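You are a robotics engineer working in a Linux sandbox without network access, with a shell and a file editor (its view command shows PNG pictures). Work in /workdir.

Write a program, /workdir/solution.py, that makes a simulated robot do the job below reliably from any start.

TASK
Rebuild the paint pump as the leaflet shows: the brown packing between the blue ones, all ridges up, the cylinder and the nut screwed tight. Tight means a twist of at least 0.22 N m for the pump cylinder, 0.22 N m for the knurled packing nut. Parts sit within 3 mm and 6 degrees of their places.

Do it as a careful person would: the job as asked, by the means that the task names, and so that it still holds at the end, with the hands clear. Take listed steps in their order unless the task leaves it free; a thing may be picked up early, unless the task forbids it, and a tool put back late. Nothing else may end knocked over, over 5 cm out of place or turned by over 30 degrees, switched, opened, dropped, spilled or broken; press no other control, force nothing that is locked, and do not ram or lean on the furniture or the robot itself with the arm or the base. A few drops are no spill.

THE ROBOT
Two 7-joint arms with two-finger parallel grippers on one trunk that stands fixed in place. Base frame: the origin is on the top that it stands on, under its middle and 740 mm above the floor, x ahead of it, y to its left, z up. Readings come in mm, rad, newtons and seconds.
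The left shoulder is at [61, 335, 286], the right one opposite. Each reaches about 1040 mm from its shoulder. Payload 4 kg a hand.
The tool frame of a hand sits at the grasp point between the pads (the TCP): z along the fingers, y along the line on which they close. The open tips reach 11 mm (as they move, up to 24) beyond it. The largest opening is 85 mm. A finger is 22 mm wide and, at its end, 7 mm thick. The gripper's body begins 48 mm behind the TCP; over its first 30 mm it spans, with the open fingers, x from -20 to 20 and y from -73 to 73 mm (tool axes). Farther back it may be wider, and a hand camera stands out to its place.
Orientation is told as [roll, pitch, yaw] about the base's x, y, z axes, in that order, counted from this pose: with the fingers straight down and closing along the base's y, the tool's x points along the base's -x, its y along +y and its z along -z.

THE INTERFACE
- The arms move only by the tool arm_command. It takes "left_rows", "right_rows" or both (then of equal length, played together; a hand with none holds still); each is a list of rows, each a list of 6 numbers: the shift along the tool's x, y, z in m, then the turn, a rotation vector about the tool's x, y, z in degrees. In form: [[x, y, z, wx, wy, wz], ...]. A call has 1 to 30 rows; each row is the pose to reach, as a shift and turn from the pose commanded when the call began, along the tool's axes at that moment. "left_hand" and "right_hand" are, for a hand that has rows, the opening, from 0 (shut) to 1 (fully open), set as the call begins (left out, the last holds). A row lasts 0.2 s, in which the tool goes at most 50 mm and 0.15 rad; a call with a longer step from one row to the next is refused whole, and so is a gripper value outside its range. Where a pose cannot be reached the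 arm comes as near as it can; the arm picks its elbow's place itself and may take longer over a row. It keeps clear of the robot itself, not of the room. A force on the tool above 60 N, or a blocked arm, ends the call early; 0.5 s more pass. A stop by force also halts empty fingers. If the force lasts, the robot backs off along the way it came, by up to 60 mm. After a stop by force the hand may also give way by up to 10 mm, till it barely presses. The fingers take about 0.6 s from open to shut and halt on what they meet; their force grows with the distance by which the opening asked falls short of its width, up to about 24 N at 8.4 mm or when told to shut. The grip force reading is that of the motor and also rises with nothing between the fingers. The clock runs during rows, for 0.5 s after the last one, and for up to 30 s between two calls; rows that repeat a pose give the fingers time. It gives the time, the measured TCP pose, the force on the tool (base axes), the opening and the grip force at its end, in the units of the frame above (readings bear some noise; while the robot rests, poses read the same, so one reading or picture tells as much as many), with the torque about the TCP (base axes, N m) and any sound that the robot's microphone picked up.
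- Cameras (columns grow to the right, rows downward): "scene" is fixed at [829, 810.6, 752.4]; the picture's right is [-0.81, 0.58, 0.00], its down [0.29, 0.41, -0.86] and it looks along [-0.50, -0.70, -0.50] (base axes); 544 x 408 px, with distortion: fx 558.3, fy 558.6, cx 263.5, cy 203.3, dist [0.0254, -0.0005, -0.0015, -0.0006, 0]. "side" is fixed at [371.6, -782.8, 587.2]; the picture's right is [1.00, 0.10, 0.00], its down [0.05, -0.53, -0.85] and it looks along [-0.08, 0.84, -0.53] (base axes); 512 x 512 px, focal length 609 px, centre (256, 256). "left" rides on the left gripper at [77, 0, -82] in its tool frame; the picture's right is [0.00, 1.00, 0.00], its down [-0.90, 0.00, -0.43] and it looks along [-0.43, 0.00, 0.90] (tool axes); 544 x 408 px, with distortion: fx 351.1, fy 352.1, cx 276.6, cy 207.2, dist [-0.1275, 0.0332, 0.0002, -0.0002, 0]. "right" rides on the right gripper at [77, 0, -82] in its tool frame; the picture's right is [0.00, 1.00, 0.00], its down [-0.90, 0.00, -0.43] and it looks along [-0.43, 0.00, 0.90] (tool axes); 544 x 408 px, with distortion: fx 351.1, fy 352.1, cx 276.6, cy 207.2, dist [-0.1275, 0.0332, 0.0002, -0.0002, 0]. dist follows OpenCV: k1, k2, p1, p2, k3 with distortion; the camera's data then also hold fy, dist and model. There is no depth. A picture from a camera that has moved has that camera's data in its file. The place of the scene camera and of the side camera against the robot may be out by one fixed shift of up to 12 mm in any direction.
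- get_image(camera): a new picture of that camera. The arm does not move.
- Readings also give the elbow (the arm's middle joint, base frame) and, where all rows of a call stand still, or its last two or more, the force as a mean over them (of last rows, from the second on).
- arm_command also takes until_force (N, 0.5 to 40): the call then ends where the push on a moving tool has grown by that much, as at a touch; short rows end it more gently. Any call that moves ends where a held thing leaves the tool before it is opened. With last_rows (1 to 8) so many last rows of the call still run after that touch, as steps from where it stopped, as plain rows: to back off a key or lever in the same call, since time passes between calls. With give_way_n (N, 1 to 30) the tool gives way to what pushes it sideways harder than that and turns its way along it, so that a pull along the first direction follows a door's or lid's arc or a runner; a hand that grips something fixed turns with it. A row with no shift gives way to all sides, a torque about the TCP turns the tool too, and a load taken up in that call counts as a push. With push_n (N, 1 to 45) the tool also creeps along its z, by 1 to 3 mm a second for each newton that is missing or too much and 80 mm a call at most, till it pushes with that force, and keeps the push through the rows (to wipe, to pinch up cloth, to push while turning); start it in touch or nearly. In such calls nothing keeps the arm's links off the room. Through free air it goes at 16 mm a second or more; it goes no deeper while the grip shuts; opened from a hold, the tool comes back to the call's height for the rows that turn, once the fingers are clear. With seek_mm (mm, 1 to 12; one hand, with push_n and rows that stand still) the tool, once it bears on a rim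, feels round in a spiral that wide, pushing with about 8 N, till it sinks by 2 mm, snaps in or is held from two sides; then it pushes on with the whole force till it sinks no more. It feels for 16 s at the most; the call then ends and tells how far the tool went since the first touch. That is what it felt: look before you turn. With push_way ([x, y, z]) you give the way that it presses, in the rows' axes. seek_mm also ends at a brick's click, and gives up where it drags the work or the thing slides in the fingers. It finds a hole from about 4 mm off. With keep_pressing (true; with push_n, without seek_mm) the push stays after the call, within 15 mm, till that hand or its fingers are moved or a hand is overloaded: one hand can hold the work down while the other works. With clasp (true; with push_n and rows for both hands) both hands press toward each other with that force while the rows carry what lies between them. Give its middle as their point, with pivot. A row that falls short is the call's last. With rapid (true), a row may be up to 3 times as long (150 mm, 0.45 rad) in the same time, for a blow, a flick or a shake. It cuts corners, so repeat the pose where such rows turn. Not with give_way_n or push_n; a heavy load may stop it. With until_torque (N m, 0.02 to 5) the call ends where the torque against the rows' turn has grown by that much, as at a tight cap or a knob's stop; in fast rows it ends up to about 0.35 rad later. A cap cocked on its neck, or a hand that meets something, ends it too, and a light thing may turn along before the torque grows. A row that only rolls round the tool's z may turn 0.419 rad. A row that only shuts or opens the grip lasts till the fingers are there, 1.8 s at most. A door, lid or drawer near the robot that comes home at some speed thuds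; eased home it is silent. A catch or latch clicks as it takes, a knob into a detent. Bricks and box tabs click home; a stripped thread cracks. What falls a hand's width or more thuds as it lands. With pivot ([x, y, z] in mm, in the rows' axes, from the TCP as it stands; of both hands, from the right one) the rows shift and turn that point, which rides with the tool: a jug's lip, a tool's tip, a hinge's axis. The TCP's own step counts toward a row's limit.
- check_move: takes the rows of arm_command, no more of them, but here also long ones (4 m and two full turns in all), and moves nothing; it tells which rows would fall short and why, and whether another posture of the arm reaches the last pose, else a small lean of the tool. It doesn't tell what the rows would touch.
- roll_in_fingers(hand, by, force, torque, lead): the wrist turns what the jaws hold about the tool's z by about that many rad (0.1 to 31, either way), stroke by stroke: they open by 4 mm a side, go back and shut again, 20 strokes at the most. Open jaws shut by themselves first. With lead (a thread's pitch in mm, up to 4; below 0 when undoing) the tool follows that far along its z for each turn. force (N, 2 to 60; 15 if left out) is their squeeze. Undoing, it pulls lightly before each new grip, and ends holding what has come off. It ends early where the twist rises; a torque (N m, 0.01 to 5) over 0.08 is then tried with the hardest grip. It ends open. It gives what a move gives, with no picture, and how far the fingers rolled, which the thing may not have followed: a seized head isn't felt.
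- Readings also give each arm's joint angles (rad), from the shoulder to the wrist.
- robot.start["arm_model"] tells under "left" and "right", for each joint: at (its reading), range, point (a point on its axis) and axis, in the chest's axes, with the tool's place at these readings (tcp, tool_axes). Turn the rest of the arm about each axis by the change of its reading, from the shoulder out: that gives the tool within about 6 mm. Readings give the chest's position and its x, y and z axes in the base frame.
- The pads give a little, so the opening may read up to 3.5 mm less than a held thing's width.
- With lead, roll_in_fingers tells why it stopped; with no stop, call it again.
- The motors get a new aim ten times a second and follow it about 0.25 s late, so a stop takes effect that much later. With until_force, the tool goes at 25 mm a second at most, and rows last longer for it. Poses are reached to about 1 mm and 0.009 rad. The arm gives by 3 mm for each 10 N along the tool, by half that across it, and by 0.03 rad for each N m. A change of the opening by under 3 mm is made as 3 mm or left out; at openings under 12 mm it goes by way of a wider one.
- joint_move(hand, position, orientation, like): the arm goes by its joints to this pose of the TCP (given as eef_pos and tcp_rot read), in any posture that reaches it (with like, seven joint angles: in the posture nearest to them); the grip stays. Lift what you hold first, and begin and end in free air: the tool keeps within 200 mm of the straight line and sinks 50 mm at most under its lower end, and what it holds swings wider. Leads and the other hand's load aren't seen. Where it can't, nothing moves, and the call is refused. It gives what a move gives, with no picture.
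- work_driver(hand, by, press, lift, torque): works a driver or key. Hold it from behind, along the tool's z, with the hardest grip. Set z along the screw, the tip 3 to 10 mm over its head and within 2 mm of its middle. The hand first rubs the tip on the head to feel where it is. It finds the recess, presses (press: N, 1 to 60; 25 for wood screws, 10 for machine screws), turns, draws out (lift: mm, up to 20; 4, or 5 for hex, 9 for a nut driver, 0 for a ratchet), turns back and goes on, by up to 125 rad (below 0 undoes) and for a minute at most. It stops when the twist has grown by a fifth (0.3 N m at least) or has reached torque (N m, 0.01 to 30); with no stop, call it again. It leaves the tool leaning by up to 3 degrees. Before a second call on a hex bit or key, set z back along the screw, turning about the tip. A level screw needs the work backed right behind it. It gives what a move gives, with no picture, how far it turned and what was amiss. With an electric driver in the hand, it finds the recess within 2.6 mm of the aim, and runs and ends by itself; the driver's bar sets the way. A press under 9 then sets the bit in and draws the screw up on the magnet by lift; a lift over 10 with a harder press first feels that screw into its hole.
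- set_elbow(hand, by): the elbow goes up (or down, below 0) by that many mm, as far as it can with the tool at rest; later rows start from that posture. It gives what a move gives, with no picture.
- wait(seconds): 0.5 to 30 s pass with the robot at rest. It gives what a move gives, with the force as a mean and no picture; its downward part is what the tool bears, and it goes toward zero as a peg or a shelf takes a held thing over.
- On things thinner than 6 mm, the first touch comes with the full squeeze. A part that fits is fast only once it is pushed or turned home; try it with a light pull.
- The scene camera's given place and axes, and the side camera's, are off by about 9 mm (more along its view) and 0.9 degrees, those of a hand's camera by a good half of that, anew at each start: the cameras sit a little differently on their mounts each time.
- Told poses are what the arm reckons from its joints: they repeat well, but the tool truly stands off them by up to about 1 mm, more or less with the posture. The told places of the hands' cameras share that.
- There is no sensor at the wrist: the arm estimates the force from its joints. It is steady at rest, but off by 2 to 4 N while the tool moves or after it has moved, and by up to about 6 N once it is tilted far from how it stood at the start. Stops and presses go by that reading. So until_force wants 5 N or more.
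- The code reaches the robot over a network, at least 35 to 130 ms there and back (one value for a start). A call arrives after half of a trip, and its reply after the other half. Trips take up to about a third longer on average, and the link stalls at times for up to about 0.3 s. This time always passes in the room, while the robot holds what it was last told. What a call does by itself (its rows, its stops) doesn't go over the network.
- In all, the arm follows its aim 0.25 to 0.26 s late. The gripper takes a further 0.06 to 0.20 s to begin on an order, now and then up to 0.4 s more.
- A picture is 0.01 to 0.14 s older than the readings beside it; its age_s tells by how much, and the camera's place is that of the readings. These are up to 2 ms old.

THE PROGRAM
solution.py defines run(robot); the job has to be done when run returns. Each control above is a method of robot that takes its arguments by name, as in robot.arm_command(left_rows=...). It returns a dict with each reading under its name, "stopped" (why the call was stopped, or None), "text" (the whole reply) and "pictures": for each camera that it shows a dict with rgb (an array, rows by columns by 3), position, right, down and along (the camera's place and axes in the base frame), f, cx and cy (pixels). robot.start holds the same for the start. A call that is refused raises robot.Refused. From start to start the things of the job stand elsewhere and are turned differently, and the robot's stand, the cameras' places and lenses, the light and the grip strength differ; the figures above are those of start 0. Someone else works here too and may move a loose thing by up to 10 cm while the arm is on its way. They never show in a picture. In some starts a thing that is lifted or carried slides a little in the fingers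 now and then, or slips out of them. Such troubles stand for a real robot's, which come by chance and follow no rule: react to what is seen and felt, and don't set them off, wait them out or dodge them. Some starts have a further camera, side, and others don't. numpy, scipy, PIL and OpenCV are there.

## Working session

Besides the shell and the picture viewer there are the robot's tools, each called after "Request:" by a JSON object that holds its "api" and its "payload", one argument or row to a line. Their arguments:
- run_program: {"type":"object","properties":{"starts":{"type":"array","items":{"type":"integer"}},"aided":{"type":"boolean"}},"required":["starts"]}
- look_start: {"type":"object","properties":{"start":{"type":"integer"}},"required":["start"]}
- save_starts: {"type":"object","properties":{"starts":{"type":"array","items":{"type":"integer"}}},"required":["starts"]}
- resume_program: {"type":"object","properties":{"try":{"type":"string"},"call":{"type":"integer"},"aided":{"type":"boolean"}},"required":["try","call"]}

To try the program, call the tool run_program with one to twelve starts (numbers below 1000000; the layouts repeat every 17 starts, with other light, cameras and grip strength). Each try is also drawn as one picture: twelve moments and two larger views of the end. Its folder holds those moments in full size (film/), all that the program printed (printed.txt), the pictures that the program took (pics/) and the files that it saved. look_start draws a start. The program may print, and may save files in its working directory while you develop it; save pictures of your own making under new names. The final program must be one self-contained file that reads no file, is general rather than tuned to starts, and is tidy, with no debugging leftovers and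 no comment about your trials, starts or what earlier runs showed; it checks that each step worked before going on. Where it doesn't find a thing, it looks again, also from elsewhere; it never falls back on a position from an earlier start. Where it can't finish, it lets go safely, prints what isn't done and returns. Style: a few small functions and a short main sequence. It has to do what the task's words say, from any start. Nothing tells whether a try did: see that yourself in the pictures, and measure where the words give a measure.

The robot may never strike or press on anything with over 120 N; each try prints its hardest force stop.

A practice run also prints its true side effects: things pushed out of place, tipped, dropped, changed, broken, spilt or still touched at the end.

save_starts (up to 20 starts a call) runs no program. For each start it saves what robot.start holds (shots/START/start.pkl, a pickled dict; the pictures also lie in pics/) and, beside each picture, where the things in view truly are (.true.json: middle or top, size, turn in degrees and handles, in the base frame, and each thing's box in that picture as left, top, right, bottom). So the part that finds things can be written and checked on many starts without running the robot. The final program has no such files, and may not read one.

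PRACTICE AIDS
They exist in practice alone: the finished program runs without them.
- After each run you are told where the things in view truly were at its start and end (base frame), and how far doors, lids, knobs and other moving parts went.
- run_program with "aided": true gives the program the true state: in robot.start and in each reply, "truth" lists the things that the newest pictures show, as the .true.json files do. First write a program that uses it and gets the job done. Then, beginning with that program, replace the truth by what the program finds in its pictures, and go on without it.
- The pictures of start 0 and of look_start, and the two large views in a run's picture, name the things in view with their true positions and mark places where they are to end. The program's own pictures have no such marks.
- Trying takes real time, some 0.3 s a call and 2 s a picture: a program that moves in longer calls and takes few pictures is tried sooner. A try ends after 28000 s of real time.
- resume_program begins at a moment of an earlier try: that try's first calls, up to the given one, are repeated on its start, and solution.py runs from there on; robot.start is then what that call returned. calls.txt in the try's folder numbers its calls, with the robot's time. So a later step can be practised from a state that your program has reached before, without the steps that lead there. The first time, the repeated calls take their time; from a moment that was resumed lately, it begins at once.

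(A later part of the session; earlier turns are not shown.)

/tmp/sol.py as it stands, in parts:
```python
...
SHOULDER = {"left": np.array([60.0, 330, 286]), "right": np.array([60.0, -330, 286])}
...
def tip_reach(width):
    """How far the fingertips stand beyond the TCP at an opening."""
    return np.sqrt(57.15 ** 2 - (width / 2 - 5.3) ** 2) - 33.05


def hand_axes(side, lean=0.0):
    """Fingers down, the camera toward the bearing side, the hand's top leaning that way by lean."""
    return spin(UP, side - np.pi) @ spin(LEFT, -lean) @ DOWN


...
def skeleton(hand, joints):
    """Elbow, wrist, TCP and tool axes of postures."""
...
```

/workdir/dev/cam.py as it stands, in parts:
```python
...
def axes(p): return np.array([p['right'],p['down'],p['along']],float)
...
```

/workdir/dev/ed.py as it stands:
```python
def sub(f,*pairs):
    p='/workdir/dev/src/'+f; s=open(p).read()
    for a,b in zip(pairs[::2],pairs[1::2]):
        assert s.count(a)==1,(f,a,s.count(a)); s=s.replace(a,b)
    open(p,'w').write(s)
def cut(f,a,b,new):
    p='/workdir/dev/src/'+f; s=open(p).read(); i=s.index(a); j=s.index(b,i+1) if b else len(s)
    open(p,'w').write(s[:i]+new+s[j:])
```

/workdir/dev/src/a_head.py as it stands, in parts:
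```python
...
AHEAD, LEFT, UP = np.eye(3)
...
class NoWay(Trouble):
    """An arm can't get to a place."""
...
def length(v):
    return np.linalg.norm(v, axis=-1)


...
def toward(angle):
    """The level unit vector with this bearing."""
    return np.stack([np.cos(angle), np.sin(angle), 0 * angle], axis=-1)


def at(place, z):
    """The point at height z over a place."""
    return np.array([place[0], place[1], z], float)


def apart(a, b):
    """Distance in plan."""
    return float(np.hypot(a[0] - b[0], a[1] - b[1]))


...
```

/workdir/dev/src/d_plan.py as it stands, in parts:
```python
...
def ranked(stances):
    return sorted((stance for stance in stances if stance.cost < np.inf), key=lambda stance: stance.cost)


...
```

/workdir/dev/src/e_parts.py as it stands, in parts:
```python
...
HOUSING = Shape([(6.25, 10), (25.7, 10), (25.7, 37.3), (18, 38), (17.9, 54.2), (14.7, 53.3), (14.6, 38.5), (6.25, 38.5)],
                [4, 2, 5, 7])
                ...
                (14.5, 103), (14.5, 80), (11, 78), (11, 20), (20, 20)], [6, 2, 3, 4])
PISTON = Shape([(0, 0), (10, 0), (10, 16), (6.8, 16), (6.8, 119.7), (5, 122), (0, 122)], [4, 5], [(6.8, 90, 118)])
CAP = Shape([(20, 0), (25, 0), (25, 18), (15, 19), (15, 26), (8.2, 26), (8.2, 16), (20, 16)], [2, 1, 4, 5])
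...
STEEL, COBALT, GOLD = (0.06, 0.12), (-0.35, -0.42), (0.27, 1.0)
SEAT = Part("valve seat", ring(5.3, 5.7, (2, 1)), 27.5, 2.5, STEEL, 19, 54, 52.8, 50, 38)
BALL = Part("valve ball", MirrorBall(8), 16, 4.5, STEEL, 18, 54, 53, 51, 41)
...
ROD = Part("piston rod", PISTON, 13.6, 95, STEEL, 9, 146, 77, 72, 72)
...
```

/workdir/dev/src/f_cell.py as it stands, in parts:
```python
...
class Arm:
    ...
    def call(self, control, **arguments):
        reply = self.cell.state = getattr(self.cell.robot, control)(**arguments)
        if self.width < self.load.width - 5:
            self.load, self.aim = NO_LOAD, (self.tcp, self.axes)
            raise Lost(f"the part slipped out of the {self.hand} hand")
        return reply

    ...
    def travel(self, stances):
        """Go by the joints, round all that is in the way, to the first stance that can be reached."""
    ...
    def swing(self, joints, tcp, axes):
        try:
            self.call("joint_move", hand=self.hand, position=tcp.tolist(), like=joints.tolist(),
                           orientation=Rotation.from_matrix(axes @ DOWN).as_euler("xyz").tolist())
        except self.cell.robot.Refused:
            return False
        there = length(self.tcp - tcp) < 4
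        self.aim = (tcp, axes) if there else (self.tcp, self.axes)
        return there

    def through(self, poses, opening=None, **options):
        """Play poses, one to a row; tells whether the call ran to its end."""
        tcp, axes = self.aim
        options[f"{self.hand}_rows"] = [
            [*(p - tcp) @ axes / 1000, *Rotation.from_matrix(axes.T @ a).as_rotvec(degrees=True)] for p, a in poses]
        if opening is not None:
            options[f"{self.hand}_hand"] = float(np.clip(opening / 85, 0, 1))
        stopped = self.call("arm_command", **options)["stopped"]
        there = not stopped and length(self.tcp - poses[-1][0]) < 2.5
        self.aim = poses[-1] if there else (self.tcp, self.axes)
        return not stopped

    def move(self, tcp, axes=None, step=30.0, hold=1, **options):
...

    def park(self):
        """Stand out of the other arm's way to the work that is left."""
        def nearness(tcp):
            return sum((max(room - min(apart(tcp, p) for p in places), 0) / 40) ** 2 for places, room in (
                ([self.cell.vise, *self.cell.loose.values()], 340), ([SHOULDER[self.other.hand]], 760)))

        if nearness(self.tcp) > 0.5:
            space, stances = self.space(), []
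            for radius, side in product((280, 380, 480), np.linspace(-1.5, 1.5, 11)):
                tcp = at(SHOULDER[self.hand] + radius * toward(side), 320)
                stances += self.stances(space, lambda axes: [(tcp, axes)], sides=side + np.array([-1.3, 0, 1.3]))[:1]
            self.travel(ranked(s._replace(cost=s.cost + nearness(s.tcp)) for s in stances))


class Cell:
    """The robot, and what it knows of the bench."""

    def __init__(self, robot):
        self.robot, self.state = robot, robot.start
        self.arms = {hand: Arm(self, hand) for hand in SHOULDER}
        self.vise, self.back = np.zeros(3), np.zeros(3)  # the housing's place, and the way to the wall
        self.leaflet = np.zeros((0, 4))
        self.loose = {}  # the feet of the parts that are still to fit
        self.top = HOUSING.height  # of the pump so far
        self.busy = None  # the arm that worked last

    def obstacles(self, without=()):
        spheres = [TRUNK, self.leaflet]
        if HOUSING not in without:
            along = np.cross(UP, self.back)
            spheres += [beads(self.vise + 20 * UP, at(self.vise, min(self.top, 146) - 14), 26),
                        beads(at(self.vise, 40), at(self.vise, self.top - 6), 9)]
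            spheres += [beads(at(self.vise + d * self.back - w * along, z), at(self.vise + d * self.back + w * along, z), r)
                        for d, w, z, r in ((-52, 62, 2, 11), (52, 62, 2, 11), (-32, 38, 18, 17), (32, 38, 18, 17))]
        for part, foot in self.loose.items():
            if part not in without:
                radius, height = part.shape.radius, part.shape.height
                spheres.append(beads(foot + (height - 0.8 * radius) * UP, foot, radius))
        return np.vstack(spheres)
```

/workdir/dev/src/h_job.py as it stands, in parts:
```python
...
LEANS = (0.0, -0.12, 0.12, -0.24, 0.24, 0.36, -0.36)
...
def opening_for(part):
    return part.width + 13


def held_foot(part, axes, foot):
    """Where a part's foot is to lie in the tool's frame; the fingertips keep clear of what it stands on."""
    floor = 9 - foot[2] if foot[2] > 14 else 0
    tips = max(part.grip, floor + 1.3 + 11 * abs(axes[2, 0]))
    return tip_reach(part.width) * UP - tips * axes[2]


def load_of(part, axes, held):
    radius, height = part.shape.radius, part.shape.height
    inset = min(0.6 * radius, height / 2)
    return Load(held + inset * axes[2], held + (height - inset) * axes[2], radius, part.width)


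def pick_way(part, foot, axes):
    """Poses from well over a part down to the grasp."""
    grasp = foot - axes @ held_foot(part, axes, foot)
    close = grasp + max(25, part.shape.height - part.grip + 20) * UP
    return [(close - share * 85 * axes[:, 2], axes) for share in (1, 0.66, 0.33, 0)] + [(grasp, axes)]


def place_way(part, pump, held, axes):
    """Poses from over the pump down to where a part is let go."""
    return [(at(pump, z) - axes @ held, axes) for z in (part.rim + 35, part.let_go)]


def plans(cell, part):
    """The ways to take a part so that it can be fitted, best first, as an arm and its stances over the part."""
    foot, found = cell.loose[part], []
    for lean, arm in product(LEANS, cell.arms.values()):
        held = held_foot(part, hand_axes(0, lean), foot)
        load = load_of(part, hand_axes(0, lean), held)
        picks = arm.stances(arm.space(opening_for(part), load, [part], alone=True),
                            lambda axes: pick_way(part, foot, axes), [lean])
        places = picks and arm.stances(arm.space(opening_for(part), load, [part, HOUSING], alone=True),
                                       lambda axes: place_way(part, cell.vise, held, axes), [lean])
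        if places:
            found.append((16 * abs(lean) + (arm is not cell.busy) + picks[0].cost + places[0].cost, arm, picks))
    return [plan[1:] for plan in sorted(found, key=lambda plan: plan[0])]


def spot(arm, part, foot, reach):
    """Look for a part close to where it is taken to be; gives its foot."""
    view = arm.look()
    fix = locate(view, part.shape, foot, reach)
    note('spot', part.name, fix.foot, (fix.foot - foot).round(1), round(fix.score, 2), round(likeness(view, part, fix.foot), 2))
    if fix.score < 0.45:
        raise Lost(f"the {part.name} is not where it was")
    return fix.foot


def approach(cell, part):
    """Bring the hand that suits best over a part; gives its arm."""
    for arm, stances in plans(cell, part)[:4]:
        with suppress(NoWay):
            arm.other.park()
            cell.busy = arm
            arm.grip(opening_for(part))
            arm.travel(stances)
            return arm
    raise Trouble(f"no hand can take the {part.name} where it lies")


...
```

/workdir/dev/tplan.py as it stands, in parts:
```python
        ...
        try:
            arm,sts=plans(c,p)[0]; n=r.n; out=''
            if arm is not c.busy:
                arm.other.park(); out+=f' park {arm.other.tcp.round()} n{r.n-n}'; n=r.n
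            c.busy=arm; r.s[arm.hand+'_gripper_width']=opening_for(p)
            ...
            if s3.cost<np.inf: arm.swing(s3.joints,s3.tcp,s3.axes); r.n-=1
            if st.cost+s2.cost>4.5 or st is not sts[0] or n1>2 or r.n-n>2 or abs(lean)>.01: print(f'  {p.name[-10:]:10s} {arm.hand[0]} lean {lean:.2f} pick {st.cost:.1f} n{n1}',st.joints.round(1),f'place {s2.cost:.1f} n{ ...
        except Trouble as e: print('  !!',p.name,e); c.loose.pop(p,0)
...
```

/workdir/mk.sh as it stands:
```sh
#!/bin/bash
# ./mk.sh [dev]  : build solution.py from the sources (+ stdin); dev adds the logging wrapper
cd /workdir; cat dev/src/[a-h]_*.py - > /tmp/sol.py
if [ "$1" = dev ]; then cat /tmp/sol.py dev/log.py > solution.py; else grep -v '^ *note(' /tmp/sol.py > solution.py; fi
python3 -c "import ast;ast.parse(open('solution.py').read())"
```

View /workdir/runs/025_start5/film.png

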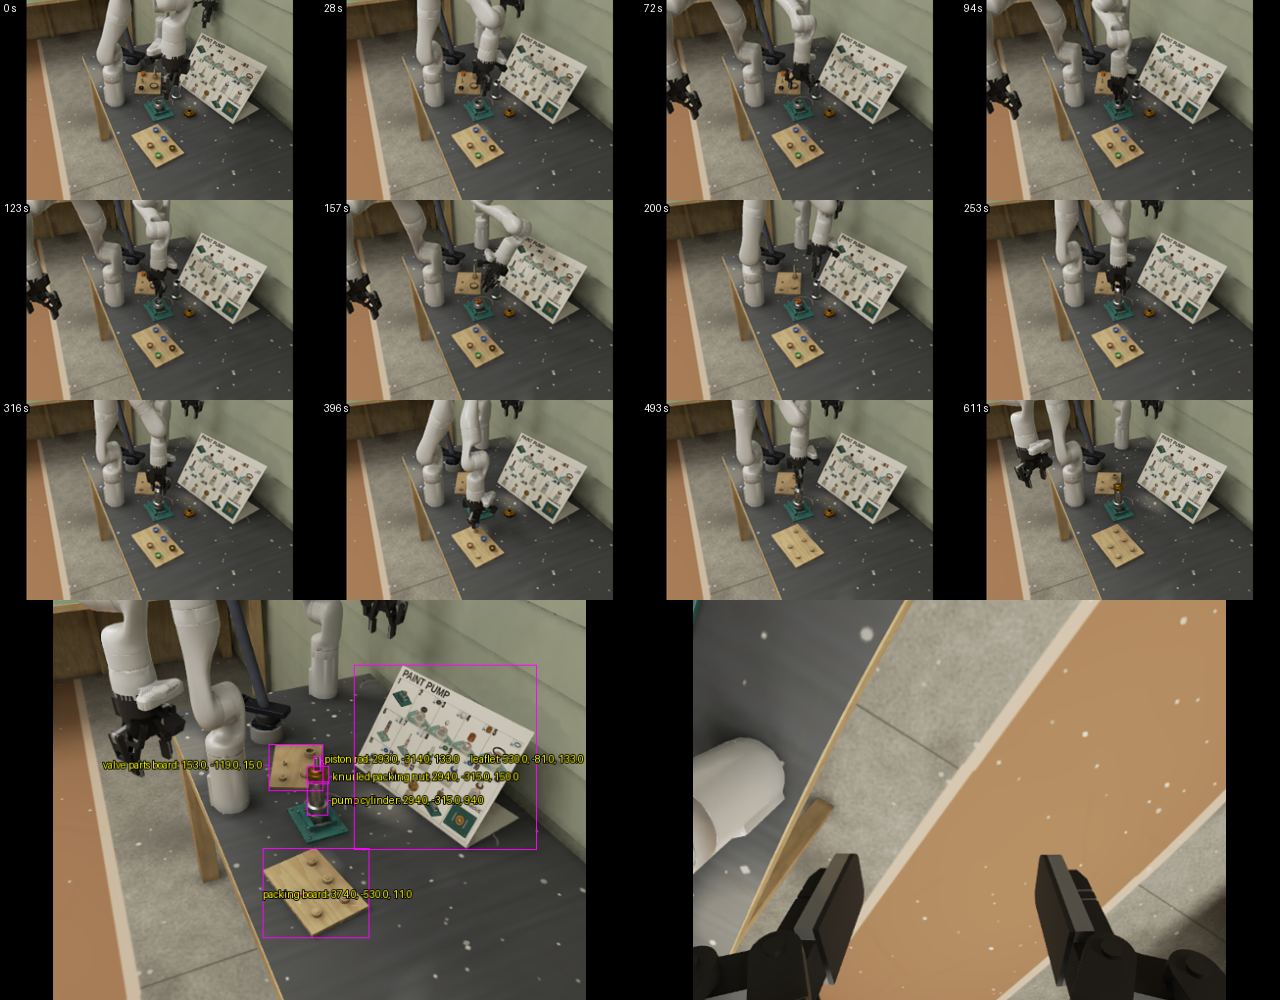

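```bash
cd /workdir && cat > /tmp/e.py <<'EOF'
import sys; sys.path.insert(0,'/workdir/dev')
from ed import *
sub('e_parts.py', "(5, 122), (0, 122)], [4, 5], [(6.8, 90, 118)])", "(5, 122), (0, 122)], [5, 2, 4])",
    "STEEL, 19, 54, 52.8, 50, 38)", "STEEL, 19, 54, 53.6, 50, 38)")
cut('f_cell.py', "    def park(self):", "\n\nclass Cell", '''    def park(self):
        """Stand out of the other arm's way to the work that is left."""
        def nearness(joints):
            points = np.vstack(skeleton(self.hand, joints[None])[:3])
            return sum((max(room - min(apart(*pair) for pair in product(points, places)), 0) / 40) ** 2 for places, room in (
                ([self.cell.vise, *self.cell.loose.values()], 320), ([SHOULDER[self.other.hand]], 700)))

        if nearness(self.joints) > 1:
            space, stances = self.space(), []
            for radius, side in product((280, 380, 480), np.linspace(-1.8, 1.8, 13)):
                tcp = at(SHOULDER[self.hand] + radius * toward(side), 320)
                stances += self.stances(space, lambda axes: [(tcp, axes)], sides=side + np.array([-1.3, 0, 1.3]))[:1]
            better = [s for s in stances if nearness(s.joints) < 0.7 * nearness(self.joints) - 0.5]
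            with suppress(NoWay):
                self.travel(ranked(s._replace(cost=s.cost + nearness(s.joints)) for s in better))
''')
sub('f_cell.py', '''        stopped = self.call("arm_command", **options)["stopped"]
        there = not stopped and length(self.tcp - poses[-1][0]) < 2.5
        self.aim = poses[-1] if there else (self.tcp, self.axes)
        return not stopped
''', '''        reply = self.call("arm_command", **options)
        there = not reply["stopped"] and length(self.tcp - poses[-1][0]) < 2.5
        self.aim = poses[-1] if there else (self.tcp, self.axes)
        if not there and "out of reach" in reply["text"]:
            raise NoWay(f"the {self.hand} arm falls short")
        return not reply["stopped"]
''', '''            self.call("joint_move", hand=self.hand, position=tcp.tolist(), like=joints.tolist(),
                           orientation''', '''            self.call("joint_move", hand=self.hand, position=tcp.tolist(), like=joints.tolist(),
                      orientation''')
cut('h_job.py', "def held_foot", "\n\ndef load_of", '''def held_foot(part, axes, foot):
    """Where a part's foot is to lie in the tool's frame: near the low corner of leaning pads,
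    and with the fingertips clear of what it stands on."""
    slope, floor = axes[2, 0], 9 - foot[2] if foot[2] > 14 else 0
    tips = max(part.grip, floor + 1.3) + 4 * abs(slope)
    return tip_reach(part.width) * UP - np.clip(50 * slope, -6, 6) * AHEAD - tips * axes[2]
''')
cut('h_job.py', "def plans", "\n\ndef spot", '''def grasps(arm, part, lean, alone=False):
    """The stances over a part from which an arm can take it."""
    foot, leaning = arm.cell.loose[part], hand_axes(0, lean)
    space = arm.space(opening_for(part), load_of(part, leaning, held_foot(part, leaning, foot)), [part], alone)
    return arm.stances(space, lambda axes: pick_way(part, foot, axes), [lean])


def plans(cell, part):
    """The arms and leans with which a part can be both taken and fitted, the best first."""
    found = []
    for lean, arm in product(LEANS, cell.arms.values()):
        held = held_foot(part, hand_axes(0, lean), cell.loose[part])
        space = arm.space(opening_for(part), load_of(part, hand_axes(0, lean), held), [part, HOUSING], alone=True)
        picks = grasps(arm, part, lean, alone=True)
        places = picks and arm.stances(space, lambda axes: place_way(part, cell.vise, held, axes), [lean])
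        if places:
            found.append((16 * abs(lean) + (arm is not cell.busy) + picks[0].cost + places[0].cost, arm, lean))
    return [plan[1:] for plan in sorted(found, key=lambda plan: plan[0])]
''')
sub('h_job.py', "for arm, stances in plans(cell, part)[:4]:", "for arm, lean in plans(cell, part):",
    "            arm.travel(stances)\n", "            arm.travel(grasps(arm, part, lean))\n",
    "if fix.score < 0.45:", "if fix.score < (0.35 if part is ROD else 0.45):")
EOF
python3 /tmp/e.py && ./mk.sh </dev/null && python3 - <<'EOF'
s=open('/workdir/dev/tplan.py').read()
s=s.replace("arm,sts=plans(c,p)[0]; n=r.n; out=''\n            if arm is not c.busy:\n                arm.other.park(); out+=f' park {arm.other.tcp.round()} n{r.n-n}'; n=r.n",
"arm,lean=plans(c,p)[0]; n=r.n; out=''\n            arm.other.park()\n            if r.n>n: out+=f' park {arm.other.tcp.round()} n{r.n-n}'; n=r.n\n            sts=grasps(arm,p,lean)")
s=s.replace("or abs(lean)>.01: print(f'  {p.name[-10:]:10s} {arm.hand[0]} lean {lean:.2f} pick {st.cost:.1f} n{n1}',st.joints.round(1),f'place {s2.cost:.1f} n{r.n-n}',s2.joints.round(1),out)","or abs(lean)>.01 or out: print(f'  {p.name[-10:]:10s} {arm.hand[0]} lean {lean:.2f} pick {st.cost:.1f} n{n1}',f'place {s2.cost:.1f} n{r.n-n}',out)")
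s=s.replace("st.cost+s2.cost>4.5 or ","st.cost+s2.cost>8 or ")
open('/workdir/dev/tplan.py','w').write(s)
EOF
(OMP_NUM_THREADS=1 timeout 560 python3 dev/tplan.py 10 0 1 2 6 8 12 13 14 > /tmp/a.txt 2>&1 &  OMP_NUM_THREADS=1 timeout 560 python3 dev/tplan.py 3 4 5 7 9 11 15 16 > /tmp/b.txt 2>&1; wait); cat /tmp/a.txt /tmp/b.txt
```

```text
start 10 []
  ball guide l lean -0.24 pick 2.9 n1 place 1.4 n1 
  piston rod l lean -0.12 pick 2.4 n2 place 0.7 n2 
  reen gland l lean 0.12 pick 0.8 n1 place 0.5 n1 
  ue packing l lean 0.12 pick 0.4 n1 place 0.4 n1 
  rass gland r lean -0.00 pick 1.3 n2 place 0.5 n1  park [ 94. 809. 320.] n2
  acking nut r lean 0.36 pick 8.4 n1 place 0.3 n2 
  time 35 path 34
start 0 []
  rass gland l lean 0.12 pick 0.5 n1 place 0.5 n1 
  acking nut r lean -0.00 pick 1.7 n2 place 0.5 n1  park [519. 472. 320.] n1
  time 40 path 26
start 1 []
  p cylinder l lean -0.00 pick 6.7 n1 place 3.5 n1 
  reen gland r lean -0.00 pick 1.2 n2 place 0.6 n1  park [-49. 797. 320.] n2
  acking nut r lean 0.12 pick 6.4 n1 place 0.4 n2 
  time 33 path 37
start 2 []
  reen gland r lean -0.00 pick 1.7 n3 place 1.1 n1  park [-49. 797. 320.] n2
  acking nut r lean 0.12 pick 3.2 n1 place 0.4 n1 
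  time 30 path 34
start 6 []
  reen gland r lean -0.00 pick 2.7 n3 place 0.9 n2  park [-49. 797. 320.] n2
  time 32 path 34
start 8 []
  ball guide l lean -0.12 pick 4.4 n2 place 1.3 n1 
  piston rod l lean -0.12 pick 3.8 n1 place 0.6 n2 
  reen gland r lean -0.00 pick 1.5 n2 place 0.7 n1  park [ 94. 809. 320.] n2
  ue packing r lean -0.00 pick 0.3 n1 place 0.3 n1  park [-49. 797. 320.] n1
  acking nut r lean 0.36 pick 1.1 n1 place 0.3 n1 
  time 29 path 35
start 12 []
  ball guide l lean 0.24 pick 1.5 n1 place 1.3 n1 
  piston rod l lean 0.36 pick 1.4 n1 place 0.6 n1 
  reen gland r lean -0.00 pick 1.4 n2 place 0.6 n1  park [ 94. 809. 320.] n2
  time 28 path 32
start 13 []
  reen gland r lean -0.12 pick 1.4 n2 place 0.7 n1  park [-49. 797. 320.] n2
  acking nut r lean 0.24 pick 2.3 n2 place 0.7 n2 
  time 29 path 35
start 14 []
  reen gland r lean -0.00 pick 1.4 n2 place 0.8 n1  park [-49. 797. 320.] n2
  time 22 path 33
start 3 []
  valve seat l lean 0.12 pick 2.2 n1 place 0.9 n1 
  valve ball l lean 0.12 pick 2.0 n1 place 1.1 n1 
  ball guide r lean 0.36 pick 4.8 n2 place 1.4 n2  park [291. 172. 320.] n2
  black seal l lean -0.00 pick 1.8 n1 place 1.3 n1  park [ -49. -797.  320.] n2
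  p cylinder r lean -0.00 pick 1.0 n2 place 0.3 n1  park [291. 172. 320.] n2
  time 37 path 34
start 4 []
  ball guide l lean 0.12 pick 8.3 n1 place 1.3 n1 
  p cylinder r lean -0.00 pick 1.0 n2 place 0.3 n1  park [291. 172. 320.] n2
  time 30 path 28
start 5 []
  ball guide l lean -0.00 pick 7.8 n1 place 2.1 n1 
  p cylinder r lean -0.00 pick 0.9 n2 place 0.3 n1  park [291. 172. 320.] n2
  time 31 path 28
start 7 []
  valve ball l lean 0.12 pick 1.8 n1 place 1.2 n1 
  ball guide r lean 0.36 pick 4.0 n2 place 1.4 n2  park [291. 172. 320.] n2
  black seal l lean -0.00 pick 2.0 n1 place 1.4 n1  park [ -49. -797.  320.] n2
  p cylinder r lean -0.00 pick 0.9 n2 place 0.3 n1  park [291. 172. 320.] n2
  time 35 path 35
start 9 []
  p cylinder r lean -0.00 pick 1.1 n2 place 0.6 n1  park [291. 172. 320.] n2
  time 29 path 29
start 11 []
  valve seat l lean 0.24 pick 3.1 n1 place 0.9 n1 
  ball guide l lean 0.12 pick 6.7 n1 place 1.4 n1 
  p cylinder r lean -0.00 pick 1.1 n2 place 0.3 n1  park [291. 172. 320.] n2
  time 25 path 28
start 15 []
  ball guide r lean 0.24 pick 1.0 n1 place 0.8 n1  park [358. 706. 320.] n2
  black seal l lean -0.00 pick 2.4 n2 place 0.5 n1  park [ -49. -797.  320.] n2
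  piston rod l lean -0.24 pick 2.1 n2 place 0.5 n1 
  rass gland l lean 0.12 pick 0.5 n1 place 0.5 n1 
  acking nut r lean -0.00 pick 1.3 n2 place 0.6 n2  park [456. 601. 320.] n2
  time 34 path 38
start 16 []
  ball guide r lean 0.12 pick 3.0 n1 place 0.9 n1  park [ 94. 809. 320.] n2
  black seal l lean 0.12 pick 3.6 n2 place 0.6 n1  park [  94. -809.  320.] n2
  p cylinder l lean -0.00 pick 0.9 n2 place 0.5 n1  park [ -49. -797.  320.] n1
  piston rod l lean -0.24 pick 3.8 n1 place 0.7 n2 
  reen gland r lean -0.00 pick 1.3 n2 place 0.6 n1  park [ 94. 809. 320.] n2
  time 33 path 41
```

```bash
cd /workdir && ./mk.sh dev </dev/null
```

```text
(no output)
```

Request:
{"api": "run_program", "payload": {
  "starts": [0,3,10,7,9,11,12,13],
  "aided": true
}}

```text
start 0: the program ran to its end; ended at 644 s after 327 calls; force stops 0; side effects: none; picture: runs/026_start0/film.png
truly, at the start (base frame, mm): valve seat middle [306.0, -144.0, 22.0], turned 80.0 degrees; valve ball middle [294.0, -213.0, 26.0], turned 80.0 degrees; ball guide middle [282.0, -282.0, 21.0], turned 80.0 degrees; black seal middle [235.0, -157.0, 21.0], turned 80.0 degrees; piston rod middle [217.0, -245.0, 70.0], turned 80.0 degrees; green gland middle [302.0, 171.0, 22.0], turned 87.0 degrees; blue packing middle [224.0, 45.0, 21.0], turned 87.0 degrees; brown packing middle [298.0, 106.0, 21.0], turned 87.0 degrees; blue packing middle [228.0, 110.0, 21.0], turned 87.0 degrees; brass gland middle [232.0, 174.0, 23.0], turned 87.0 degrees; pump cylinder middle [-21.0, -145.0, 52.0], turned 69.0 degrees; knurled packing nut middle [48.0, 109.0, 13.0], turned 65.0 degrees; packing board middle [263.0, 108.0, 11.0], turned 87.0 degrees; valve parts board middle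 [260.0, -207.0, 15.0], turned 80.0 degrees
truly, at the end (base frame, mm): valve seat middle [115.0, -71.0, 41.0], turned 150.0 degrees; valve ball middle [115.0, -71.0, 49.0], turned 66.0 degrees; ball guide middle [115.0, -70.0, 56.0], turned 80.0 degrees; black seal middle [116.0, -70.0, 40.0], turned 64.0 degrees; piston rod middle [115.0, -71.0, 133.0], turned 65.0 degrees; green gland middle [115.0, -70.0, 127.0], turned 36.0 degrees; blue packing middle [115.0, -71.0, 132.0], turned 59.0 degrees; brown packing middle [115.0, -71.0, 136.0], turned 40.0 degrees; blue packing middle [115.0, -71.0, 140.0], turned 55.0 degrees; brass gland middle [115.0, -70.0, 146.0], turned 45.0 degrees; pump cylinder middle [115.0, -70.0, 94.0], turned 88.0 degrees; knurled packing nut middle [115.0, -70.0, 150.0], turned 16.0 degrees
The pump is rebuilt.

start 3: the program ran to its end; ended at 158 s after 100 calls; force stops 0; side effects: pm guide is still touched; picture: runs/026_start3/film.png
truly, at the start (base frame, mm): valve seat middle [135.0, -234.0, 22.0], turned -39.0 degrees; valve ball middle [80.0, -190.0, 26.0], turned -39.0 degrees; ball guide middle [26.0, -146.0, 21.0], turned -39.0 degrees; black seal middle [158.0, -166.0, 21.0], turned -39.0 degrees; piston rod middle [89.0, -108.0, 70.0], turned -39.0 degrees; green gland middle [412.0, -603.0, 22.0], turned -38.0 degrees; blue packing middle [352.0, -468.0, 21.0], turned -38.0 degrees; brown packing middle [361.0, -563.0, 21.0], turned -38.0 degrees; blue packing middle [404.0, -508.0, 21.0], turned -38.0 degrees; brass gland middle [455.0, -548.0, 23.0], turned -38.0 degrees; pump cylinder middle [313.0, -151.0, 52.0], turned -28.0 degrees; knurled packing nut middle [518.0, -347.0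, 13.0], turned -62.0 degrees; leaflet middle [427.0, -31.0, 133.0], turned -50.0 degrees; packing board middle [382.0, -536.0, 11.0], turned -38.0 degrees
truly, at the end (base frame, mm): valve seat middle [293.0, -315.0, 41.0], turned -21.0 degrees; valve ball middle [293.0, -315.0, 49.0], turned -9.0 degrees; ball guide middle [-4.0, -139.0, 129.0], turned -39.0 degrees; black seal middle [158.0, -166.0, 21.0], turned -39.0 degrees; piston rod middle [89.0, -108.0, 70.0], turned -39.0 degrees; green gland middle [412.0, -603.0, 22.0], turned -38.0 degrees; blue packing middle [352.0, -468.0, 21.0], turned -38.0 degrees; brown packing middle [361.0, -563.0, 21.0], turned -38.0 degrees; blue packing middle [404.0, -508.0, 21.0], turned -38.0 degrees; brass gland middle [455.0, -548.0, 23.0], turned -38.0 degrees; pump cylinder middle [313.0, -151.0, 52.0], turned -28.0 degrees; knurled packing nut middle [518.0, -347.0, 13.0], turned -62.0 degrees; valve parts board middle [102.0, -163.0, 15.0], turned -39.0 degrees; leaflet middle [427.0, -31.0, 133.0], turned -50.0 degrees
Traceback (most recent call last):
  File "solution.py", line 1098, in run
    try: _run(_Logged(robot))
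         ~~~~^^^^^^^^^^^^^^^^
  File "solution.py", line 1061, in run
    fit(cell, part)
    ~~~^^^^^^^^^^^^
  File "solution.py", line 1051, in fit
    place(arm, part, pick(arm, part))
    ~~~~~^^^^^^^^^^^^^^^^^^^^^^^^^^^^
  File "solution.py", line 992, in place
    axes = arm.travel(arm.stances(space, lambda axes: place_way(part, arm.pump, held, axes), [lean])).axes
           ~~~~~~~~~~^^^^^^^^^^^^^^^^^^^^^^^^^^^^^^^^^^^^^^^^^^^^^^^^^^^^^^^^^^^^^^^^^^^^^^^^^^^^^^^^
  File "solution.py", line 577, in travel
    raise NoWay(f"the {self.hand} arm finds no clear way")
<run_path>.NoWay: the right arm finds no clear way

start 10: the program ran to its end; ended at 384 s after 184 calls; force stops 0; side effects: none; picture: runs/026_start10/film.png
truly, at the start (base frame, mm): valve seat middle [236.0, -225.0, 22.0], turned 100.0 degrees; valve ball middle [248.0, -294.0, 26.0], turned 100.0 degrees; ball guide middle [261.0, -363.0, 21.0], turned 100.0 degrees; black seal middle [173.0, -262.0, 21.0], turned 100.0 degrees; piston rod middle [187.0, -351.0, 70.0], turned 100.0 degrees; green gland middle [233.0, 189.0, 22.0], turned 91.0 degrees; blue packing middle [166.0, 57.0, 21.0], turned 91.0 degrees; brown packing middle [234.0, 124.0, 21.0], turned 91.0 degrees; blue packing middle [164.0, 122.0, 21.0], turned 91.0 degrees; brass gland middle [163.0, 187.0, 23.0], turned 91.0 degrees; pump cylinder middle [-10.0, -188.0, 52.0], turned 115.0 degrees; knurled packing nut middle [84.0, 42.0, 13.0], turned 94.0 degrees; valve parts board middle [214.0, -300.0, 15.0], turned 100.0 degrees
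truly, at the end (base frame, mm): valve seat middle [115.0, -70.0, 41.0], turned 157.0 degrees; valve ball middle [115.0, -70.0, 49.0], turned 86.0 degrees; ball guide middle [115.0, -69.0, 56.0], turned 160.0 degrees; black seal middle [115.0, -70.0, 40.0], turned 101.0 degrees; piston rod middle [188.0, -351.0, 70.0], turned 100.0 degrees; green gland middle [233.0, 189.0, 22.0], turned 91.0 degrees; blue packing middle [166.0, 57.0, 21.0], turned 91.0 degrees; brown packing middle [234.0, 124.0, 21.0], turned 91.0 degrees; blue packing middle [164.0, 122.0, 21.0], turned 91.0 degrees; brass gland middle [163.0, 187.0, 23.0], turned 91.0 degrees; pump cylinder middle [115.0, -70.0, 94.0], turned 118.0 degrees; knurled packing nut middle [84.0, 42.0, 13.0], turned 94.0 degrees; valve parts board middle [214.0, -300.0, 15.0], turned 100.0 degrees
Traceback (most recent call last):
  File "solution.py", line 1098, in run
    try: _run(_Logged(robot))
         ~~~~^^^^^^^^^^^^^^^^
  File "solution.py", line 1061, in run
    fit(cell, part)
    ~~~^^^^^^^^^^^^
  File "solution.py", line 1051, in fit
    place(arm, part, pick(arm, part))
                     ~~~~^^^^^^^^^^^
  File "solution.py", line 963, in pick
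    arm.move(pick_way(part, foot, axes)[-2][0])
    ~~~~~~~~^^^^^^^^^^^^^^^^^^^^^^^^^^^^^^^^^^^
  File "solution.py", line 609, in move
    return self.through([(here + s * (tcp - here), turned(s * turn) @ now) for s in shares], **options)
           ~~~~~~~~~~~~^^^^^^^^^^^^^^^^^^^^^^^^^^^^^^^^^^^^^^^^^^^^^^^^^^^^^^^^^^^^^^^^^^^^^^^^^^^^^^^^
  File "solution.py", line 600, in through
    raise NoWay(f"the {self.hand} arm falls short")
<run_path>.NoWay: the left arm falls short

start 7: the program ran to its end; ended at 165 s after 99 calls; force stops 0; side effects: pm guide is still touched; picture: runs/026_start7/film.png
truly, at the start (base frame, mm): valve seat middle [122.0, -222.0, 22.0], turned -49.0 degrees; valve ball middle [76.0, -169.0, 26.0], turned -49.0 degrees; ball guide middle [30.0, -116.0, 21.0], turned -49.0 degrees; black seal middle [156.0, -158.0, 21.0], turned -49.0 degrees; piston rod middle [99.0, -89.0, 70.0], turned -49.0 degrees; green gland middle [337.0, -599.0, 22.0], turned -59.0 degrees; blue packing middle [331.0, -452.0, 21.0], turned -59.0 degrees; brown packing middle [304.0, -543.0, 21.0], turned -59.0 degrees; blue packing middle [364.0, -507.0, 21.0], turned -59.0 degrees; brass gland middle [397.0, -563.0, 23.0], turned -59.0 degrees; pump cylinder middle [336.0, -177.0, 52.0], turned -7.0 degrees; knurled packing nut middle [414.0, -402.0, 13.0], turned -44.0 degrees; packing board middle [334.0, -525.0, 11.0], turned -59.0 degrees; leaflet middle [588.0, -171.0, 133.0], turned -37.0 degrees
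truly, at the end (base frame, mm): valve seat middle [293.0, -315.0, 41.0], turned -43.0 degrees; valve ball middle [293.0, -315.0, 49.0], turned -4.0 degrees; ball guide middle [0.0, -116.0, 129.0], turned -48.0 degrees; black seal middle [156.0, -158.0, 21.0], turned -49.0 degrees; piston rod middle [99.0, -89.0, 70.0], turned -49.0 degrees; green gland middle [337.0, -599.0, 22.0], turned -59.0 degrees; blue packing middle [331.0, -452.0, 21.0], turned -59.0 degrees; brown packing middle [304.0, -543.0, 21.0], turned -59.0 degrees; blue packing middle [364.0, -507.0, 21.0], turned -59.0 degrees; brass gland middle [397.0, -563.0, 23.0], turned -59.0 degrees; pump cylinder middle [336.0, -177.0, 52.0], turned -7.0 degrees; knurled packing nut middle [414.0, -402.0, 13.0], turned -44.0 degrees; valve parts board middle [102.0, -146.0, 15.0], turned -49.0 degrees
Traceback (most recent call last):
  File "solution.py", line 1098, in run
    try: _run(_Logged(robot))
         ~~~~^^^^^^^^^^^^^^^^
  File "solution.py", line 1061, in run
    fit(cell, part)
    ~~~^^^^^^^^^^^^
  File "solution.py", line 1051, in fit
    place(arm, part, pick(arm, part))
    ~~~~~^^^^^^^^^^^^^^^^^^^^^^^^^^^^
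  File "solution.py", line 992, in place
    axes = arm.travel(arm.stances(space, lambda axes: place_way(part, arm.pump, held, axes), [lean])).axes
           ~~~~~~~~~~^^^^^^^^^^^^^^^^^^^^^^^^^^^^^^^^^^^^^^^^^^^^^^^^^^^^^^^^^^^^^^^^^^^^^^^^^^^^^^^^
  File "solution.py", line 577, in travel
    raise NoWay(f"the {self.hand} arm finds no clear way")
<run_path>.NoWay: the right arm finds no clear way

start 9: the program ran to its end; ended at 643 s after 328 calls; force stops 0; side effects: none; picture: runs/026_start9/film.png
truly, at the start (base frame, mm): valve seat middle [191.0, -196.0, 22.0], turned -44.0 degrees; valve ball middle [141.0, -148.0, 26.0], turned -44.0 degrees; ball guide middle [90.0, -100.0, 21.0], turned -44.0 degrees; black seal middle [220.0, -130.0, 21.0], turned -44.0 degrees; piston rod middle [156.0, -66.0, 70.0], turned -44.0 degrees; green gland middle [410.0, -654.0, 22.0], turned -33.0 degrees; blue packing middle [338.0, -525.0, 21.0], turned -33.0 degrees; brown packing middle [355.0, -619.0, 21.0], turned -33.0 degrees; blue packing middle [392.0, -560.0, 21.0], turned -33.0 degrees; brass gland middle [447.0, -595.0, 23.0], turned -33.0 degrees; pump cylinder middle [357.0, -169.0, 52.0], turned -38.0 degrees; knurled packing nut middle [452.0, -429.0, 13.0], turned -18.0 degrees; packing board middle [374.0, -589.0, 11.0], turned -33.0 degrees; leaflet middle [549.0, -120.0, 133.0], turned -41.0 degrees
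truly, at the end (base frame, mm): valve seat middle [293.0, -315.0, 41.0], turned -62.0 degrees; valve ball middle [293.0, -315.0, 49.0], turned -45.0 degrees; ball guide middle [294.0, -314.0, 56.0], turned -44.0 degrees; black seal middle [294.0, -314.0, 40.0], turned -59.0 degrees; piston rod middle [294.0, -315.0, 133.0], turned -104.0 degrees; green gland middle [294.0, -314.0, 127.0], turned 11.0 degrees; blue packing middle [294.0, -315.0, 132.0], turned 19.0 degrees; brown packing middle [293.0, -315.0, 136.0], turned 29.0 degrees; blue packing middle [293.0, -314.0, 140.0], turned 11.0 degrees; brass gland middle [293.0, -315.0, 146.0], turned -1.0 degrees; pump cylinder middle [293.0, -315.0, 94.0], turned -79.0 degrees; knurled packing nut middle [293.0, -315.0, 150.0], turned -22.0 degrees; packing board middle [374.0, -589.0, 11.0], turned -33.0 degrees; valve parts board middle [165.0, -123.0, 15.0], turned -44.0 degrees
The pump is rebuilt.

start 11: the program ran to its end; ended at 142 s after 75 calls; force stops 0; side effects: none; picture: runs/026_start11/film.png
truly, at the start (base frame, mm): valve seat middle [114.0, -237.0, 22.0], turned -64.0 degrees; valve ball middle [84.0, -174.0, 26.0], turned -64.0 degrees; ball guide middle [54.0, -111.0, 21.0], turned -64.0 degrees; black seal middle [165.0, -186.0, 21.0], turned -64.0 degrees; piston rod middle [128.0, -104.0, 70.0], turned -64.0 degrees; green gland middle [374.0, -615.0, 22.0], turned -58.0 degrees; blue packing middle [364.0, -467.0, 21.0], turned -58.0 degrees; brown packing middle [339.0, -559.0, 21.0], turned -58.0 degrees; blue packing middle [399.0, -522.0, 21.0], turned -58.0 degrees; brass gland middle [433.0, -578.0, 23.0], turned -58.0 degrees; pump cylinder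 middle [292.0, -121.0, 52.0], turned -58.0 degrees; knurled packing nut middle [466.0, -418.0, 13.0], turned -34.0 degrees; packing board middle [369.0, -541.0, 11.0], turned -58.0 degrees; leaflet middle [491.0, -99.0, 133.0], turned -42.0 degrees
truly, at the end (base frame, mm): valve seat middle [293.0, -314.0, 41.0], turned -62.0 degrees; valve ball middle [293.0, -314.0, 49.0], turned -64.0 degrees; ball guide middle [73.0, -134.0, 21.0], turned -65.0 degrees; black seal middle [165.0, -186.0, 21.0], turned -64.0 degrees; piston rod middle [128.0, -104.0, 70.0], turned -64.0 degrees; green gland middle [374.0, -615.0, 22.0], turned -58.0 degrees; blue packing middle [364.0, -467.0, 21.0], turned -58.0 degrees; brown packing middle [339.0, -559.0, 21.0], turned -58.0 degrees; blue packing middle [399.0, -522.0, 21.0], turned -58.0 degrees; brass gland middle [433.0, -578.0, 23.0], turned -58.0 degrees; pump cylinder middle [292.0, -121.0, 52.0], turned -58.0 degrees; knurled packing nut middle [466.0, -418.0, 13.0], turned -34.0 degrees; valve parts board middle [116.0, -159.0, 15.0], turned -64.0 degrees; leaflet middle [491.0, -99.0, 133.0], turned -42.0 degrees
Traceback (most recent call last):
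  File "solution.py", line 1098, in run
    try: _run(_Logged(robot))
         ~~~~^^^^^^^^^^^^^^^^
  File "solution.py", line 1061, in run
    fit(cell, part)
    ~~~^^^^^^^^^^^^
  File "solution.py", line 1051, in fit
    place(arm, part, pick(arm, part))
                     ~~~~^^^^^^^^^^^
  File "solution.py", line 964, in pick
    foot = cell.loose[part] = spot(arm, part, foot, 3)
                              ~~~~^^^^^^^^^^^^^^^^^^^^
  File "solution.py", line 943, in spot
    raise Lost(f"the {part.name} is not where it was")
<run_path>.Lost: the ball guide is not where it was

start 12: the program ran to its end; ended at 662 s after 322 calls; force stops 0; side effects: none; picture: runs/026_start12/film.png
truly, at the start (base frame, mm): valve seat middle [232.0, -202.0, 22.0], turned 92.0 degrees; valve ball middle [235.0, -272.0, 26.0], turned 92.0 degrees; ball guide middle [237.0, -342.0, 21.0], turned 92.0 degrees; black seal middle [165.0, -229.0, 21.0], turned 92.0 degrees; piston rod middle [166.0, -319.0, 70.0], turned 92.0 degrees; green gland middle [235.0, 213.0, 22.0], turned 117.0 degrees; blue packing middle [231.0, 66.0, 21.0], turned 117.0 degrees; brown packing middle [264.0, 155.0, 21.0], turned 117.0 degrees; blue packing middle [202.0, 124.0, 21.0], turned 117.0 degrees; brass gland middle [172.0, 182.0, 23.0], turned 117.0 degrees; pump cylinder middle [-2.0, -120.0, 52.0], turned 97.0 degrees; knurled packing nut middle [62.0, 95.0, 13.0], turned 116.0 degrees; valve parts board middle [200.0, -273.0, 15.0], turned 92.0 degrees; packing board middle [233.0, 139.0, 11.0], turned 117.0 degrees
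truly, at the end (base frame, mm): valve seat middle [115.0, -20.0, 41.0], turned -105.0 degrees; valve ball middle [115.0, -20.0, 49.0], turned 152.0 degrees; ball guide middle [115.0, -20.0, 56.0], turned 62.0 degrees; black seal middle [116.0, -20.0, 40.0], turned 137.0 degrees; piston rod middle [115.0, -20.0, 133.0], turned 67.0 degrees; green gland middle [115.0, -19.0, 127.0], turned 90.0 degrees; blue packing middle [115.0, -19.0, 132.0], turned 133.0 degrees; brown packing middle [115.0, -20.0, 136.0], turned 135.0 degrees; blue packing middle [115.0, -19.0, 140.0], turned 115.0 degrees; brass gland middle [115.0, -20.0, 146.0], turned 115.0 degrees; pump cylinder middle [115.0, -20.0, 94.0], turned 114.0 degrees; knurled packing nut middle [115.0, -20.0, 150.0], turned 83.0 degrees; valve parts board middle [200.0, -272.0, 15.0], turned 92.0 degrees
The pump is rebuilt.

start 13: the program ran to its end; ended at 305 s after 186 calls; force stops 0; side effects: pm barrel is still touched; picture: runs/026_start13/film.png
truly, at the start (base frame, mm): valve seat middle [202.0, -68.0, 22.0], turned 126.0 degrees; valve ball middle [243.0, -125.0, 26.0], turned 126.0 degrees; ball guide middle [283.0, -182.0, 21.0], turned 126.0 degrees; black seal middle [161.0, -128.0, 21.0], turned 126.0 degrees; piston rod middle [212.0, -202.0, 70.0], turned 126.0 degrees; green gland middle [265.0, 350.0, 22.0], turned 98.0 degrees; blue packing middle [214.0, 211.0, 21.0], turned 98.0 degrees; brown packing middle [274.0, 286.0, 21.0], turned 98.0 degrees; blue packing middle [205.0, 276.0, 21.0], turned 98.0 degrees; brass gland middle [196.0, 340.0, 23.0], turned 98.0 degrees; pump cylinder middle [-26.0, -148.0, 52.0], turned 120.0 degrees; knurled packing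 nut middle [58.0, 213.0, 13.0], turned 82.0 degrees; valve parts board middle [214.0, -145.0, 15.0], turned 126.0 degrees
truly, at the end (base frame, mm): valve seat middle [115.0, 30.0, 41.0], turned -125.0 degrees; valve ball middle [115.0, 30.0, 49.0], turned 156.0 degrees; ball guide middle [115.0, 30.0, 56.0], turned 170.0 degrees; black seal middle [115.0, 30.0, 40.0], turned 155.0 degrees; piston rod middle [212.0, -202.0, 70.0], turned 126.0 degrees; green gland middle [265.0, 350.0, 22.0], turned 98.0 degrees; blue packing middle [214.0, 211.0, 21.0], turned 98.0 degrees; brown packing middle [274.0, 286.0, 21.0], turned 98.0 degrees; blue packing middle [205.0, 276.0, 21.0], turned 98.0 degrees; brass gland middle [196.0, 340.0, 23.0], turned 98.0 degrees; pump cylinder middle [116.0, 29.0, 101.0], turned 165.0 degrees; knurled packing nut middle [58.0, 213.0, 13.0], turned 82.0 degrees; valve parts board middle [214.0, -145.0, 15.0], turned 126.0 degrees; leaflet middle [-202.0, 38.0, 133.0], turned 99.0 degrees; packing board middle [240.0, 281.0, 11.0], turned 98.0 degrees
Traceback (most recent call last):
  File "solution.py", line 1098, in run
    try: _run(_Logged(robot))
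         ~~~~^^^^^^^^^^^^^^^^
  File "solution.py", line 1061, in run
    fit(cell, part)
    ~~~^^^^^^^^^^^^
  File "solution.py", line 1051, in fit
    place(arm, part, pick(arm, part))
    ~~~~~^^^^^^^^^^^^^^^^^^^^^^^^^^^^
  File "solution.py", line 1004, in place
    raise Trouble(f"the {part.name} does not go in")
<run_path>.Trouble: the pump cylinder does not go in
```

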